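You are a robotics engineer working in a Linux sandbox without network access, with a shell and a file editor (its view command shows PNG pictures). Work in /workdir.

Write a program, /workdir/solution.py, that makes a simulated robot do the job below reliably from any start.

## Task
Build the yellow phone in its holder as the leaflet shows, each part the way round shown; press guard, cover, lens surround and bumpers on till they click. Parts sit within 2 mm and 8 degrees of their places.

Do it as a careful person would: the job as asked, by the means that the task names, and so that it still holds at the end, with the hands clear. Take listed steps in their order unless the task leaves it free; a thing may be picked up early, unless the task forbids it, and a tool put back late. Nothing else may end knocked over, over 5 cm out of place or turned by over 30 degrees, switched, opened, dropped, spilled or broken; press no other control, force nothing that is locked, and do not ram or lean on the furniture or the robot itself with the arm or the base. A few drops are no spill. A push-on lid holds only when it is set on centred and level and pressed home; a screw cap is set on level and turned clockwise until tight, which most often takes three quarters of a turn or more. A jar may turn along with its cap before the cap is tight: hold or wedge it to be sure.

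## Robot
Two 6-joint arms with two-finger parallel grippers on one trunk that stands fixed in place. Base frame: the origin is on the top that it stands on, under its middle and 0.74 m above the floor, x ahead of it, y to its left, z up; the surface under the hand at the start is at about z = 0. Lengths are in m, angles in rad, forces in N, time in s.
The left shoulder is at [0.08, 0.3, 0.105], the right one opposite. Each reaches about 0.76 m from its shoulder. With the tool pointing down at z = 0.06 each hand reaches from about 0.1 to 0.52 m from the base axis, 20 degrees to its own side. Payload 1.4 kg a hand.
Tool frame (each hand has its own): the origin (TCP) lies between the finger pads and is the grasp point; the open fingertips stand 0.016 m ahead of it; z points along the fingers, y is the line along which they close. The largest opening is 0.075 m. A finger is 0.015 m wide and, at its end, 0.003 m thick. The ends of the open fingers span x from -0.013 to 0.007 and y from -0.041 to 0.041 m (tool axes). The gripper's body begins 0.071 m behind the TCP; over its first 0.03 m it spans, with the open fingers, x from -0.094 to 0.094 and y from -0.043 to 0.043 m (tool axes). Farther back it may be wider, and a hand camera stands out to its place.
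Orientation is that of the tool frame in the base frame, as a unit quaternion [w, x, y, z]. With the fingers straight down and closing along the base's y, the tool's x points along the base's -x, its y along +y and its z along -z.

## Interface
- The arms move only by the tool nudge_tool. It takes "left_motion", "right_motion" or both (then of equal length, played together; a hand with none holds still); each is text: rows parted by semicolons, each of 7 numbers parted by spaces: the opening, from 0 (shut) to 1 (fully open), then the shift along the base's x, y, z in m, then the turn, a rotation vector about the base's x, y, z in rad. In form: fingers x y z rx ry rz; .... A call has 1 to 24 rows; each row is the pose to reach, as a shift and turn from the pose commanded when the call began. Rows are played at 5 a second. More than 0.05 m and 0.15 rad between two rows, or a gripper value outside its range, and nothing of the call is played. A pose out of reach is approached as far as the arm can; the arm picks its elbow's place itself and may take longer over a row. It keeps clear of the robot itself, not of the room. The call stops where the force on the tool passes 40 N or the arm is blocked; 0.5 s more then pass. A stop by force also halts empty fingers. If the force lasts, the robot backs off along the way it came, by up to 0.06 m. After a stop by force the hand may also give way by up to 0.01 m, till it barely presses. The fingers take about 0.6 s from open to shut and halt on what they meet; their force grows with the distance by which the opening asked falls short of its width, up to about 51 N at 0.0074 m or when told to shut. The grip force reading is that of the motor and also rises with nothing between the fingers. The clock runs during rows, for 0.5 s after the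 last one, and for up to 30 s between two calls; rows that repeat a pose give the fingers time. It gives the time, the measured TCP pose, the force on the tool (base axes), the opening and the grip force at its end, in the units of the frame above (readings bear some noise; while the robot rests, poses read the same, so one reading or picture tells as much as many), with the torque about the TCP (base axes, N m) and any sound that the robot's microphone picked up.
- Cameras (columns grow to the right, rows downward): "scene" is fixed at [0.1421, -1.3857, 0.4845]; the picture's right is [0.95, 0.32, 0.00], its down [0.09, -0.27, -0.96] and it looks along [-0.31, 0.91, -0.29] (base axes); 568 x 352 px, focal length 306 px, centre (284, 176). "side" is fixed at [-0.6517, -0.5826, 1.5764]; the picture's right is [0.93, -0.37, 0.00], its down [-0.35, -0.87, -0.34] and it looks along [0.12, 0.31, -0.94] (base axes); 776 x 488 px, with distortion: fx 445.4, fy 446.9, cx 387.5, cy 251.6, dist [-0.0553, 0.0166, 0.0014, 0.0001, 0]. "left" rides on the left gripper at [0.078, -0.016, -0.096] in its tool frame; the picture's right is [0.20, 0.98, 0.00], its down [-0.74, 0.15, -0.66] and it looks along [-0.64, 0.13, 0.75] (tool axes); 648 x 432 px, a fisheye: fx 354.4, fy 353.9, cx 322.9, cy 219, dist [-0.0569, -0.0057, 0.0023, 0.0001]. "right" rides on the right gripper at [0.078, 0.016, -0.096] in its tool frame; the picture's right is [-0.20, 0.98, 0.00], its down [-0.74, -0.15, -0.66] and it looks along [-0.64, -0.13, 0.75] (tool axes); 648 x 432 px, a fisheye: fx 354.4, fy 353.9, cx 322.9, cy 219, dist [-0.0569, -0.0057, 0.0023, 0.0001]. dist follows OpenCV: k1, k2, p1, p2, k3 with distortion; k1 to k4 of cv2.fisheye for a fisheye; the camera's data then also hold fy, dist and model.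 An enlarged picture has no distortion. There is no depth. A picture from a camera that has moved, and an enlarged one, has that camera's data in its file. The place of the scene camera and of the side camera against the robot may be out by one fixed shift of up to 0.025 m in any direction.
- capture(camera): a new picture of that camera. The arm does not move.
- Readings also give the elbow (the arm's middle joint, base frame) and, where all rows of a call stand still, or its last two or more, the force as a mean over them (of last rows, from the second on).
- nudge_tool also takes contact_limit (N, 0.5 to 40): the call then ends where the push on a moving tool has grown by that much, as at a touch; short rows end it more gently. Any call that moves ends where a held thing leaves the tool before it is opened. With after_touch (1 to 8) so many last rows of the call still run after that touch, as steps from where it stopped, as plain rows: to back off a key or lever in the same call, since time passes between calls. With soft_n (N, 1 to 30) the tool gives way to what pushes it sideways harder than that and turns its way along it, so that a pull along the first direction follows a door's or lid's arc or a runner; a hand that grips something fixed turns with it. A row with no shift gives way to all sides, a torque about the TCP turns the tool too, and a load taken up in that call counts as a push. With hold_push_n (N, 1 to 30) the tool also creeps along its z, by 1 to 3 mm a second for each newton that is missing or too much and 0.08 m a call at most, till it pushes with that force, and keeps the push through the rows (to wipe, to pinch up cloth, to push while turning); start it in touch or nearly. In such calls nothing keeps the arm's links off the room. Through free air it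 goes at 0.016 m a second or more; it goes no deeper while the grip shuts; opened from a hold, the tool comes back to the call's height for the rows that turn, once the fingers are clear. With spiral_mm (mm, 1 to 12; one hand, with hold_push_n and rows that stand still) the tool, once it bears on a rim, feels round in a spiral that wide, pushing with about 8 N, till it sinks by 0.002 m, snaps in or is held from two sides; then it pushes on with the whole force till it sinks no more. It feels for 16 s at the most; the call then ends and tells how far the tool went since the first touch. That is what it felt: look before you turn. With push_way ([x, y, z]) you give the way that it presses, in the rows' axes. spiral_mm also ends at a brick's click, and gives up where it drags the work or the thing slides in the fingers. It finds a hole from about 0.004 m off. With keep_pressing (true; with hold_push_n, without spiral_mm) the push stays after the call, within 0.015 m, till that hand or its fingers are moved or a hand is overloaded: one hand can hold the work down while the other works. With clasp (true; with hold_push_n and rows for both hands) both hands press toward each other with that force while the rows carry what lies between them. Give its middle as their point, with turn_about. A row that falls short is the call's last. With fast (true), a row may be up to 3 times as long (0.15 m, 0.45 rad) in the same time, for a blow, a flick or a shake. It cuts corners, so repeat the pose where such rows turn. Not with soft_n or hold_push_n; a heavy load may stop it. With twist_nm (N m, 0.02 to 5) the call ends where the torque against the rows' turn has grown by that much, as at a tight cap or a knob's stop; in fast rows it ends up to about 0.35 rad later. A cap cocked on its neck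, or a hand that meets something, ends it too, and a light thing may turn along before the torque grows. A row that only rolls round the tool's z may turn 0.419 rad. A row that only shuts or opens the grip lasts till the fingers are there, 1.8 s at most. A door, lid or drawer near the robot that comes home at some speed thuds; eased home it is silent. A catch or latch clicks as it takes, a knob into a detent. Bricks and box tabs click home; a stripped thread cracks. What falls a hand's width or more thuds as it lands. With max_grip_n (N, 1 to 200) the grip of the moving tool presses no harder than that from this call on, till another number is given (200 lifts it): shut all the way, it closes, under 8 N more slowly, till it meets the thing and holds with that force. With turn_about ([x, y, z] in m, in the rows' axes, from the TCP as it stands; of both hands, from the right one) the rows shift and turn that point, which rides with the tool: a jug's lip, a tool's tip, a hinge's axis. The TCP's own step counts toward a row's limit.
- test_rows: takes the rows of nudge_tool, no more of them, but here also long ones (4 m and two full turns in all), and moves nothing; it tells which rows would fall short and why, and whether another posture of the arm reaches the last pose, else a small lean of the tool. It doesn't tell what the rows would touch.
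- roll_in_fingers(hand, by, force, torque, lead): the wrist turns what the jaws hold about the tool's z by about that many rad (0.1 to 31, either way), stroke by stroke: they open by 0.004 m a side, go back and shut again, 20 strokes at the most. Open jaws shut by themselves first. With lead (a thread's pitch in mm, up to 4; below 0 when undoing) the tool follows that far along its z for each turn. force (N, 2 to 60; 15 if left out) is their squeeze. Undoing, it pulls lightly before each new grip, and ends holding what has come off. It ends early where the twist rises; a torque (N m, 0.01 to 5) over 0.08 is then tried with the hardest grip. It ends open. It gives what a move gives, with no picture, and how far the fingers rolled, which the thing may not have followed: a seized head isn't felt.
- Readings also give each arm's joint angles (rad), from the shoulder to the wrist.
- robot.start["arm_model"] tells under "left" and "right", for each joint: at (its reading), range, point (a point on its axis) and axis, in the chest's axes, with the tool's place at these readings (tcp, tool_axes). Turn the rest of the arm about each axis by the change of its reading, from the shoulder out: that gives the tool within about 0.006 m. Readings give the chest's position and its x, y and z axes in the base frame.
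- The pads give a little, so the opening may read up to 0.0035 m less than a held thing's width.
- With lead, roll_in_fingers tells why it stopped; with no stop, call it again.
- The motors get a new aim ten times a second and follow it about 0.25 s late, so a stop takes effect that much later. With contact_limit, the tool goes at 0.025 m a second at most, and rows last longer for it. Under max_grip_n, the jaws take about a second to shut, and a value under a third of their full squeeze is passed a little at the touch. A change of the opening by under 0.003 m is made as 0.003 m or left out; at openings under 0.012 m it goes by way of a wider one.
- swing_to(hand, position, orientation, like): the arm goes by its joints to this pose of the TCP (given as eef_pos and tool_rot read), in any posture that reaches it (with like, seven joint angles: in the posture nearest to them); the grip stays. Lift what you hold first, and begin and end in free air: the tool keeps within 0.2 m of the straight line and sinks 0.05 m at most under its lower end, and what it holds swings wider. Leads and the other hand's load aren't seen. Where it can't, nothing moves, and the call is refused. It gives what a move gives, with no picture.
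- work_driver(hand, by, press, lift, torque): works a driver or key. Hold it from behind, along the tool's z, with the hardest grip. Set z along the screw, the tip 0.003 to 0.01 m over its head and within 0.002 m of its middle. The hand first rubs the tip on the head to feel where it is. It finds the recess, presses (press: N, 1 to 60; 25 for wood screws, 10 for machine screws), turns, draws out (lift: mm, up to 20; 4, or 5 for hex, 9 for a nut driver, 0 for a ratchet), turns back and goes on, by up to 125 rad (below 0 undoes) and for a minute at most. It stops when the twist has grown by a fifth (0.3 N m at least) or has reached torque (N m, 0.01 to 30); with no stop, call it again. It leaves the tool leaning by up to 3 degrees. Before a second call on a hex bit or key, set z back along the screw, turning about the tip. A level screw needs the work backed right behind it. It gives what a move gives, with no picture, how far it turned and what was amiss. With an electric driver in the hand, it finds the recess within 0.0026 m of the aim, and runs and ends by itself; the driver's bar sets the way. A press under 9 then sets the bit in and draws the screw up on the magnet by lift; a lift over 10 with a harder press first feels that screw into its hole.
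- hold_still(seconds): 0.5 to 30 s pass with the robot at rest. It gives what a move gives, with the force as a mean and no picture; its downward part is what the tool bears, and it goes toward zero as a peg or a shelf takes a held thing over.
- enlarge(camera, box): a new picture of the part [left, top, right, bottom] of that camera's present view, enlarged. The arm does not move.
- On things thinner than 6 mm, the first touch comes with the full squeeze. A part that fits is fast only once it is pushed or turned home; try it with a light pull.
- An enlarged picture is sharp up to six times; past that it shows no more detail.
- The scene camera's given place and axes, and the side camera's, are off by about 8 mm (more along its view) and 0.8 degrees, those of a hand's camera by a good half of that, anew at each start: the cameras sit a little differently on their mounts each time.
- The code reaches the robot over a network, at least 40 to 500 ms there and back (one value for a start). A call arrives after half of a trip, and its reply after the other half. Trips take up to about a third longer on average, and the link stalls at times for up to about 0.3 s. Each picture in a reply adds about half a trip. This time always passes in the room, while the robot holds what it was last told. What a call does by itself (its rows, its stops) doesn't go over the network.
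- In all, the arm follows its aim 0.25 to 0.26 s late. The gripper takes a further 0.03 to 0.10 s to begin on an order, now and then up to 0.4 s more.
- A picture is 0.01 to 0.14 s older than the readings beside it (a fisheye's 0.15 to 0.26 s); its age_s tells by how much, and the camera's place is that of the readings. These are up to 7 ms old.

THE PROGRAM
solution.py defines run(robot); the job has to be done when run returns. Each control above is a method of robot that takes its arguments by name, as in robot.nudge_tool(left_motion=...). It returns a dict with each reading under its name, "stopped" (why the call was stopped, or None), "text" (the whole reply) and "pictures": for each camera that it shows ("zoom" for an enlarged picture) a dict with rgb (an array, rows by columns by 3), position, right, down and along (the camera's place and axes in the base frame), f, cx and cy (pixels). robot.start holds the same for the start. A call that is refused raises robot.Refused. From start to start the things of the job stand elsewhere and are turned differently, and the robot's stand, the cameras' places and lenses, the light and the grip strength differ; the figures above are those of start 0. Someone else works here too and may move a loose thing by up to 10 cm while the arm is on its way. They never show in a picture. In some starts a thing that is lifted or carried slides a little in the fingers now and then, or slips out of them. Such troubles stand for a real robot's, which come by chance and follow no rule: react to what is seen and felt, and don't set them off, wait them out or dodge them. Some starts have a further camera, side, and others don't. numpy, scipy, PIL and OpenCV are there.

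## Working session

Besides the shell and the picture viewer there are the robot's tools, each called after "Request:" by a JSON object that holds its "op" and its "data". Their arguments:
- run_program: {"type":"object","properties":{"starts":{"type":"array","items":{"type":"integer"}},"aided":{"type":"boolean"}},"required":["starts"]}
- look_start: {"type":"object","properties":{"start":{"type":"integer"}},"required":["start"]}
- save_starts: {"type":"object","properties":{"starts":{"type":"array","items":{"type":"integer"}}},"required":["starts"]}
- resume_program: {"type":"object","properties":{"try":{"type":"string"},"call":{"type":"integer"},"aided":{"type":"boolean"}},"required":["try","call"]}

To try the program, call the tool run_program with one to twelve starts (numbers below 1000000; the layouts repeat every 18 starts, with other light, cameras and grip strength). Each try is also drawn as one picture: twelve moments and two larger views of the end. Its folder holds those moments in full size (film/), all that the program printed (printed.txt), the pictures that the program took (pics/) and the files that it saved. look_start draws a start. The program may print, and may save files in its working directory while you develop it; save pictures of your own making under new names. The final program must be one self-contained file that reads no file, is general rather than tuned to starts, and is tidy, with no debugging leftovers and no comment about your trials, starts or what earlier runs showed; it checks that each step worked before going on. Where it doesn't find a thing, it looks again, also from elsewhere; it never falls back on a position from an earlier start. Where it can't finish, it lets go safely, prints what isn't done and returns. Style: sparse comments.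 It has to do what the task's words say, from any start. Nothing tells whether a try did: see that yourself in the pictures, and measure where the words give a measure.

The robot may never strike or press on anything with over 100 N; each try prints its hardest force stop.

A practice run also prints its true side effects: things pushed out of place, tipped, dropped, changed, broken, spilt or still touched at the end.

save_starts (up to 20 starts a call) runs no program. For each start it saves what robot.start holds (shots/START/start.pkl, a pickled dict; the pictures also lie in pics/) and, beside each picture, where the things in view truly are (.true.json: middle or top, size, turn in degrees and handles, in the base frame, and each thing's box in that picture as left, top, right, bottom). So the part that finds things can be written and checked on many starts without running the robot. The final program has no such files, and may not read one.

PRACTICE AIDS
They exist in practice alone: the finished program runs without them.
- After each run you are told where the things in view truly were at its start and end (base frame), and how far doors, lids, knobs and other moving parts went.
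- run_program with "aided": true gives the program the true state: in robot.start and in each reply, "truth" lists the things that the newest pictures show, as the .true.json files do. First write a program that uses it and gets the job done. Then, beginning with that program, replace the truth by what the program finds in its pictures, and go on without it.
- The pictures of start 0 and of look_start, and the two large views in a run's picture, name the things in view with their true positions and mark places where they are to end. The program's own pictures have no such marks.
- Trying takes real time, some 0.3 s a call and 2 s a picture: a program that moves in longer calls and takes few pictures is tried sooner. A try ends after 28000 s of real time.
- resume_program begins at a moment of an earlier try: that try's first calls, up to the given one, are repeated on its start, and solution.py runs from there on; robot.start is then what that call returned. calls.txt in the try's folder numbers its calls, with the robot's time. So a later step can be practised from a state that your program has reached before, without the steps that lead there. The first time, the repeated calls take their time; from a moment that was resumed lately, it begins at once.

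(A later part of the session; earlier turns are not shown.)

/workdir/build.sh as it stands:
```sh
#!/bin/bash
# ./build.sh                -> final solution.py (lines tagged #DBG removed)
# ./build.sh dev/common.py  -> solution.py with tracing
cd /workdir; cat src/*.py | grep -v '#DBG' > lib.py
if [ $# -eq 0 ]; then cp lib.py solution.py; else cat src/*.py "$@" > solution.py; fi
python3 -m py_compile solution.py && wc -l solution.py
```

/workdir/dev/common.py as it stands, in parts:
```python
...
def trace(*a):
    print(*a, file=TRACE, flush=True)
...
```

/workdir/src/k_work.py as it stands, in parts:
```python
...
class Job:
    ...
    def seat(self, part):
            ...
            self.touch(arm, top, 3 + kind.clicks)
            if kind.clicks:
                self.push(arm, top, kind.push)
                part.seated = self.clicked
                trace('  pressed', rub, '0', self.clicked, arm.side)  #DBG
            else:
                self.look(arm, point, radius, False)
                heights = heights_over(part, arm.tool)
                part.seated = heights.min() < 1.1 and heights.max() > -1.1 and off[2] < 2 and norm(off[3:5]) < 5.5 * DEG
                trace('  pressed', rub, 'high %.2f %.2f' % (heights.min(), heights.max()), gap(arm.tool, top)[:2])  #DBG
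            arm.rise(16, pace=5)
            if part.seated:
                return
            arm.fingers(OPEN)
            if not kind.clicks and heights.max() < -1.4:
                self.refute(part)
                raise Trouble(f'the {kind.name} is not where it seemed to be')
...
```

```bash
cd /workdir; cat > /tmp/t60.py <<'E'
import glob,re,numpy as np
rows=[]
for f in sorted(glob.glob('runs/039*/trace.txt')+glob.glob('runs/03[0-3]*/trace.txt')):
    calls=[]
    for l in open(f):
        m=re.match(r'\.(\d+) ([lr]) (\d+) (\{.*?\})? ?\[(.*?)\] off \[(.*?)\] \[(.*?)\] F \[(.*?)\] op (\S+)',l)
        if m: calls.append((int(m[1]),m[2],int(m[3]),m[4] or '',np.array(m[5].split(),float),np.array(m[6].split(),float),float(m[9]),np.array(m[8].split(),float)))
    for i,c in enumerate(calls):
        if c[2]==2 and ('18' in c[3] or ': 5' in c[3]) and calls[i-1][2]==16:
            n=0
            while calls[i-1-n][2]==16: n+=1
            d=calls[i-1][5]-c[5]
            rows.append((f.split('/')[1],c[0],n,d,[round(k[5][2],1) for k in calls[i-n:i]],c[6],c[4]))
D=np.array([r[3] for r in rows]); print(len(D), np.histogram(D[:,2],[-9,-1,-.5,-.2,.2,.5,1,1.5,9])[0])
for r in rows:
    if abs(r[3][2])>.9: print(r)
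E
python3 /tmp/t60.py | sed 's/np.float64//g;s/array//g' | cut -c1-200
```

```text
335 [  8  12  22 159  51  32  32  19]
('033_start108', 314, 2, ([-0.3,  0.1, -1.5]), [(-0.1), (-0.5)], 11.0, ([60.2, 12.4, 11. ]))
('033_start108', 946, 8, ([ 0.3, -0.3,  1.2]), [(-0.2), (-0.3), (0.5), (0.8), (-0.6), (0.9), (-0.1), (0.1)], 15.0, ([  -5. , -169.9,   15.8]))
('033_start108', 1156, 3, ([-0.6,  0.6,  1.3]), [(-1.0), (1.2), (-0.3)], 15.8, ([ 163.7, -145.7,   13.8]))
('033_start108', 1817, 2, ([-0.3, -0.2,  1.5]), [(0.3), (0.4)], 58.6, ([109.9,  -0.4,  18. ]))
('033_start109', 1504, 5, ([0.4, 0.4, 1.1]), [(-0.4), (-0.3), (0.3), (-0.1), (-0.2)], 54.0, ([ 135.2, -147.8,   15.1]))
('033_start112', 345, 2, ([-0.5, -0.3,  1.4]), [(0.6), (0.2)], 11.2, ([ 82.8, 304.7,   2.5]))
('033_start112', 1612, 8, ([0.2, 0. , 1.5]), [(1.0), (-2.2), (1.3), (0.6), (1.8), (0.6), (0.2), (-0.3)], 53.8, ([ 150.2, -120.1,   15.8]))
('033_start112', 1912, 3, ([-0.7,  0.2, -1.4]), [(2.0), (-0.6), (0.7)], 32.7, ([  93.9, -213.3,   15.7]))
('033_start116', 682, 2, ([0.4, 0.3, 1.2]), [(0.7), (0.1)], 9.1, ([104.4, 231.8,  13.5]))
('033_start116', 903, 6, ([ 0.5, -0.5,  1.1]), [(0.6), (0.4), (0.9), (0.7), (0.8), (-0.4)], 20.3, ([  -4.1, -115.8,   15.2]))
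('033_start116', 1220, 4, ([ 0.3, -0.1,  1.3]), [(1.4), (-1.3), (0.2), (0.4)], 59.3, ([  55.2, -123.9,   15.3]))
('033_start116', 1494, 2, ([0.9, 0.5, 1.5]), [(1.2), (0.3)], 32.8, ([  95.9, -210.1,   18.2]))
('033_start121', 201, 4, ([-0.7,  0.6, -2.9]), [(0.3), (0.7), (-0.9), (-0.4)], 24.5, ([ 80.4, 135.8,  12.4]))
('033_start121', 501, 5, ([0.5, 0.3, 1.1]), [(-0.1), (-1.4), (-1.9), (0.6), (-0.1)], 13.9, ([162.9, 206.2,  13.6]))
('033_start125', 738, 2, ([1.2, 0.2, 1.4]), [(2.1), (0.0)], 8.9, ([109.7, 148.9,  13.2]))
('033_start128', 194, 2, ([ 0.3, -0.4,  1.5]), [(-0.5), (-0.2)], 24.2, ([ 81.1, 134.5,  16.7]))
('033_start128', 508, 1, ([ 0. , -0.3,  1.9]), [(0.2)], 14.3, ([166.2, 116.6,  15. ]))
('033_start128', 1698, 2, ([-1.6, -0.3, -1.1]), [(1.5), (-0.0)], 53.9, ([  73.4, -133.4,   12.9]))
('033_start128', 1934, 1, ([ 0. , -0.2,  4. ]), [(-0.1)], 58.5, ([110.2,   1.8,  20.9]))
('033_start135', 1336, 2, ([ 0.8, -0.1,  1. ]), [(0.6), (0.1)], 27.2, ([ 81.2, 205.4,  18.1]))
('033_start135', 1455, 2, ([ 1. , -0.1,  1.7]), [(1.3), (-0.2)], 59.2, ([ 119.9, -141. ,   15.3]))
('033_start135', 1672, 4, ([0. , 0. , 1.4]), [(1.8), (-0.3), (-1.1), (0.6)], 58.4, ([109.2,   1.5,  17.8]))
('039_start200', 230, 1, ([0.8, 0.1, 1.2]), [(0.1)], 24.3, ([ 81.3, 135.8,  15.4]))
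('039_start200', 515, 1, ([1.5, 0.6, 2. ]), [(0.0)], 14.1, ([167.1, 116.8,  15.3]))
('039_start200', 1066, 5, ([ 0.1, -0.3,  1.1]), [(0.8), (0.8), (-0.5), (0.8), (0.4)], 16.0, ([  -5. , -115.4,   14.4]))
('039_start200', 1313, 4, ([ 0.5, -0.7,  1.4]), [(-0.8), (1.2), (-0.6), (-0.0)], 27.0, ([ 81.5, 205. ,  18.7]))
('039_start200', 1491, 7, ([ 0.7, -0.4,  1. ]), [(0.4), (-0.5), (0.7), (-0.4), (-1.5), (-0.8), (-0.1)], 54.0, ([ 128.8, -149.6,   15.2]))
('039_start200', 1590, 6, ([0.2, 0.7, 2.5]), [(0.6), (0.9), (-1.0), (2.2), (-1.6), (-0.4)], 58.5, ([110.5,   0.8,  19.6]))
('039_start200', 2126, 2, ([0.5, 0.2, 1.7]), [(-0.3), (-0.3)], 6.1, ([ -80.1, -134.8,   12.2]))
('039_start201', 586, 4, ([-0.3,  0.3, -1.3]), [(-0.7), (-0.7), (-1.8), (0.1)], 14.3, ([-11. , 124.7,  11.2]))
('039_start201', 1672, 1, ([ 0.6, -0.2,  1.7]), [(0.2)], 59.3, ([  96.1, -140.6,   15. ]))
('039_start201', 1837, 6, ([ 0.1, -0.4,  1.7]), [(0.5), (1.7), (0.8), (-0.4), (-0.0), (0.3)], 58.5, ([ 1.102e+02, -1.000e-01,  1.810e+01]))
('039_start202', 256, 8, ([0.1, 0. , 1. ]), [(-0.3), (0.5), (0.7), (0.9), (-0.3), (0.5), (0.9), (0.4)], 24.4, ([ 80.3, 135.5,  15.4]))
('039_start202', 2048, 1, ([-1. ,  0.2, -1.5]), [(-0.6)], 58.5, ([109.4,   0.3,  15.5]))
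('039_start203', 734, 1, ([ 0.7, -1. ,  1. ]), [(0.0)], 9.2, ([-108.2,   -9.7,   13.1]))
('039_start203', 1256, 2, ([0.3, 0.3, 2.2]), [(0.9), (-0.2)], 0.0, ([ 156.9, -182.9,   16.2]))
('039_start203', 1337, 4, ([0.4, 0.3, 1.3]), [(0.9), (1.9), (-1.2), (-0.6)], 20.1, ([ 158.8, -183.9,   15.7]))
('039_start203', 2104, 4, ([-0.2, -0.4,  1.1]), [(2.0), (-0.8), (0.6), (0.2)], 58.7, ([109.7,  -0.5,  17.8]))
('039_start203', 2274, 14, ([1.3, 0.3, 1.2]), [(0.9), (-1.1), (-0.9), (2.4), (-0.7), (-0.8), (-0.8), (-1.0), (0.7), (-1.0), (-0.2), (0.5), (1.2), (0.3)], 32.9, ([  96. , -215.2,   17.3]))
('039_start204', 614, 2, ([ 0.3, -0.1,  1. ]), [(-0.9), (0.3)], 14.3, ([197.9, 231.6,   6.3]))
('039_start204', 700, 4, ([-0.2, -0.1,  1.2]), [(0.4), (1.1), (-1.2), (0.2)], 14.3, ([-79.1,  87.5,  17.7]))
('039_start204', 1465, 4, ([-0.6, -0.7,  2. ]), [(0.1), (0.6), (1.0), (0.3)], 0.0, ([ -0.8, -53.9,  21.5]))
('039_start205', 561, 4, ([ 0.7, -0.1,  1.3]), [(-1.1), (1.9), (-0.8), (-0.1)], 14.3, ([88.1, 96.5, 14. ]))
('039_start205', 871, 4, ([ 1.7, -1. ,  1.8]), [(-0.3), (0.8), (1.7), (-0.2)], 0.0, ([66.4, -1.7, 14.3]))
('039_start205', 1649, 5, ([ 0. , -0.2,  1. ]), [(-0.5), (0.5), (1.3), (-0.6), (0.3)], 27.2, ([ 80. , 204.1,  18. ]))
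('039_start205', 1828, 2, ([1.1, 0.2, 2.9]), [(-2.3), (2.1)], 59.2, ([  98.6, -140.7,   13.3]))
('039_start205', 2734, 9, ([0.3, 1.3, 1.2]), [(-1.9), (0.3), (0.9), (0.5), (0.8), (-0.8), (0.9), (-0.7), (-0.4)], 7.3, ([-163. , -165.9,    2.3]))
('039_start206', 1331, 2, ([0.4, 0.6, 1.3]), [(-0.7), (0.6)], 59.1, ([  55.8, -123.3,   15.1]))
('039_start208', 553, 4, ([0.5, 1.6, 1.7]), [(-0.1), (-0.9), (0.3), (0.3)], 14.1, ([-70.7,  63.2,  13.4]))
('039_start208', 678, 4, ([ 1.4, -0.9,  1.2]), [(-1.6), (-1.0), (0.3), (0.6)], 9.0, ([120.5, 154.3,  12.8]))
('039_start208', 1503, 4, ([ 0.9, -0.4,  1. ]), [(0.7), (-0.6), (-0.6), (0.5)], 17.9, ([  95.4, -214.5,   16.8]))
('039_start209', 549, 3, ([ 0.1,  0.3, -1.5]), [(-1.3), (-1.6), (-0.2)], 14.3, ([168.1,  58.9,  11.6]))
('039_start209', 1601, 1, ([-0.2,  0. ,  1.1]), [(0.1)], 15.1, ([  -5.2, -169.6,   16.1]))
('039_start209', 2135, 3, ([ 1.2, -0.4,  1.3]), [(-0.8), (0.1), (0.1)], 27.0, ([ 81.8, 204.7,  18.6]))
('039_start210', 345, 1, ([ 0.6, -0.5,  1. ]), [(0.1)], 11.0, ([169.9, 127.7,  11.8]))
('039_start210', 1770, 4, ([ 0. , -0.9,  2.2]), [(-0.1), (-0.1), (1.1), (0.2)], 58.6, ([109.7,  -2.3,  18.7]))
('039_start211', 184, 3, ([-0.3,  1.2, -1.5]), [(0.5), (0.6), (-0.2)], 24.5, ([ 79.8, 136. ,  13.3]))
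('039_start211', 1732, 4, ([ 0.6, -0.3,  2. ]), [(-0.4), (0.5), (-0.0), (0.5)], 7.4, ([ -97.3, -116. ,   12.5]))
('039_start211', 2288, 2, ([0.3, 0.2, 1.1]), [(1.0), (0.1)], 8.3, ([-73.7,  72. ,  11.3]))
```

```bash
cd /workdir; grep -n -E ' 12(4[5-9]|5[0-8])\.[0-9] s' runs/039_start203/calls.txt; grep -E ' 8(6[4-9]|7[0-2])\.[0-9] s' runs/039_start205/calls.txt; cp solution.py /tmp/sol_clean.py
cat > solution.py <<'E'
import numpy as np
def run(robot):
    r=robot.hold_still(seconds=0.5)
    side='right' if r['right_opening']<0.07 else 'left'
    def show(t,r): print(t, r['clock'], np.round(np.array(r[side+'_eef_pos'])*1000,1), r[side+'_opening'], r[side+'_ft_force'])
    if side+'_eef_pos' in robot.start: show('start',robot.start)
    show('hold',r)
    op=r[side+'_opening']/0.075
    for k in range(3):
        r=robot.nudge_tool(**{side+'_motion':';'.join(['%.4f 0 0 0 0 0 0'%op]*2)}); show('still',r)
    r=robot.nudge_tool(**{side+'_motion':';'.join(['0 0 0 0 0 0 0']*2)},max_grip_n=18); show('shut',r)
E
```

```text
578:578 1245.9 s nudge_tool
579:579 1249.8 s nudge_tool
580:580 1253.6 s nudge_tool
581:581 1253.7 s enlarge
582:582 1256.3 s nudge_tool
583:583 1257.3 s nudge_tool
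584:584 1258.3 s nudge_tool
413 865.1 s nudge_tool
414 869.0 s nudge_tool
415 869.1 s enlarge
416 871.1 s nudge_tool
417 872.1 s nudge_tool
```

Request:
{"op": "resume_program", "data": {"try": "039_start205", "call": 415}}

```text
start 205: the program ran to its end; ended at 875 s after 5 calls; force stops 0; side effects: none; picture: runs/040_start205/film.png
truly, at the start (base frame, m): large camera module middle [0.457, 0.186, 0.013], turned 172.0 degrees; blue camera module middle [0.507, 0.209, 0.013], turned 171.0 degrees; selfie camera module middle [0.434, 0.091, 0.012], turned -7.0 degrees; red earpiece middle [0.23, 0.171, 0.012], turned 143.0 degrees; vibration motor middle [0.291, 0.072, 0.012], turned -98.0 degrees; black loudspeaker middle [0.411, -0.102, 0.013], turned 129.0 degrees; green port board middle [0.365, -0.08, 0.018], turned -90.0 degrees; green logic board middle [0.45, 0.225, 0.018], turned -90.0 degrees; orange-banded battery middle [0.465, -0.05, 0.013], turned -90.0 degrees; white board guard middle [0.45, 0.295, 0.018], turned -90.0 degrees; ribbed back cover middle [0.48, 0.09, 0.019], turned -90.0 degrees; silver lens surround middle [0.465, -0.125, 0.018], turned -90.0 degrees; orange corner bumper middle [0.327, -0.071, 0.012], turned 14.0 degrees; orange corner bumper middle [0.311, -0.113, 0.012], turned -95.0 degrees; orange corner bumper middle [0.312, -0.24, 0.003], turned -75.0 degrees; yellow polishing cloth middle [0.458, -0.339, 0.016], its own corners [[0.453, -0.342, 0.001], [0.412, -0.431, 0.002], [0.473, -0.447, 0.009], [0.538, -0.222, 0.003]], 36% lying open
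truly, at the end (base frame, m): large camera module middle [0.377, 0.147, 0.017], turned 0.0 degrees; blue camera module middle [0.361, 0.147, 0.017], turned 0.0 degrees; selfie camera module middle [0.436, 0.091, 0.012], turned -7.0 degrees; red earpiece middle [0.347, 0.147, 0.016], turned 92.0 degrees; vibration motor middle [0.291, 0.072, 0.012], turned -98.0 degrees; green logic board middle [0.37, 0.125, 0.015], turned -90.0 degrees; orange-banded battery middle [0.465, -0.05, 0.013], turned -90.0 degrees; white board guard middle [0.45, 0.295, 0.018], turned -90.0 degrees; ribbed back cover middle [0.48, 0.09, 0.019], turned -90.0 degrees; silver lens surround middle [0.465, -0.125, 0.018], turned -90.0 degrees; orange corner bumper middle [0.312, -0.24, 0.003], turned -75.0 degrees; blue work board middle [0.38, 0.09, 0.009], turned -90.0 degrees; yellow phone frame middle [0.37, 0.09, 0.016], turned -90.0 degrees; phone building leaflet middle [0.679, 0.144, 0.133], turned -89.0 degrees; yellow polishing cloth middle [0.458, -0.339, 0.016], its own corners [[0.453, -0.342, 0.001], [0.412, -0.431, 0.002], [0.473, -0.447, 0.009], [0.538, -0.222, 0.003]], 36% lying open; blue pressure bar middle [0.355, -0.428, -0.151], turned -90.0 degrees
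start 869.1 [433.1  87.7  29.4] 0.016 [-0.2, 0.8, -0.1]
hold 870.3 [433.1  87.6  29.4] 0.016 [-0.9, 0.1, -0.3]
still 871.3 [433.2  87.6  29.5] 0.016 [0.4, 0.2, -0.9]
still 872.3 [433.2  87.6  29.5] 0.016 [0.8, 0.6, 0.3]
still 873.4 [433.2  87.6  29.5] 0.016 [-0.5, 0.0, -0.4]
shut 875.0 [435.6  86.4  32. ] 0.0 [0.5, -0.2, 0.5]
```

```bash
cd /workdir; sed -i 's/part.seated = heights.min() < 1.1 and/part.seated = heights.min() < 1.3 and/' src/k_work.py; ./build.sh dev/common.py
```

```text
2396 solution.py
```

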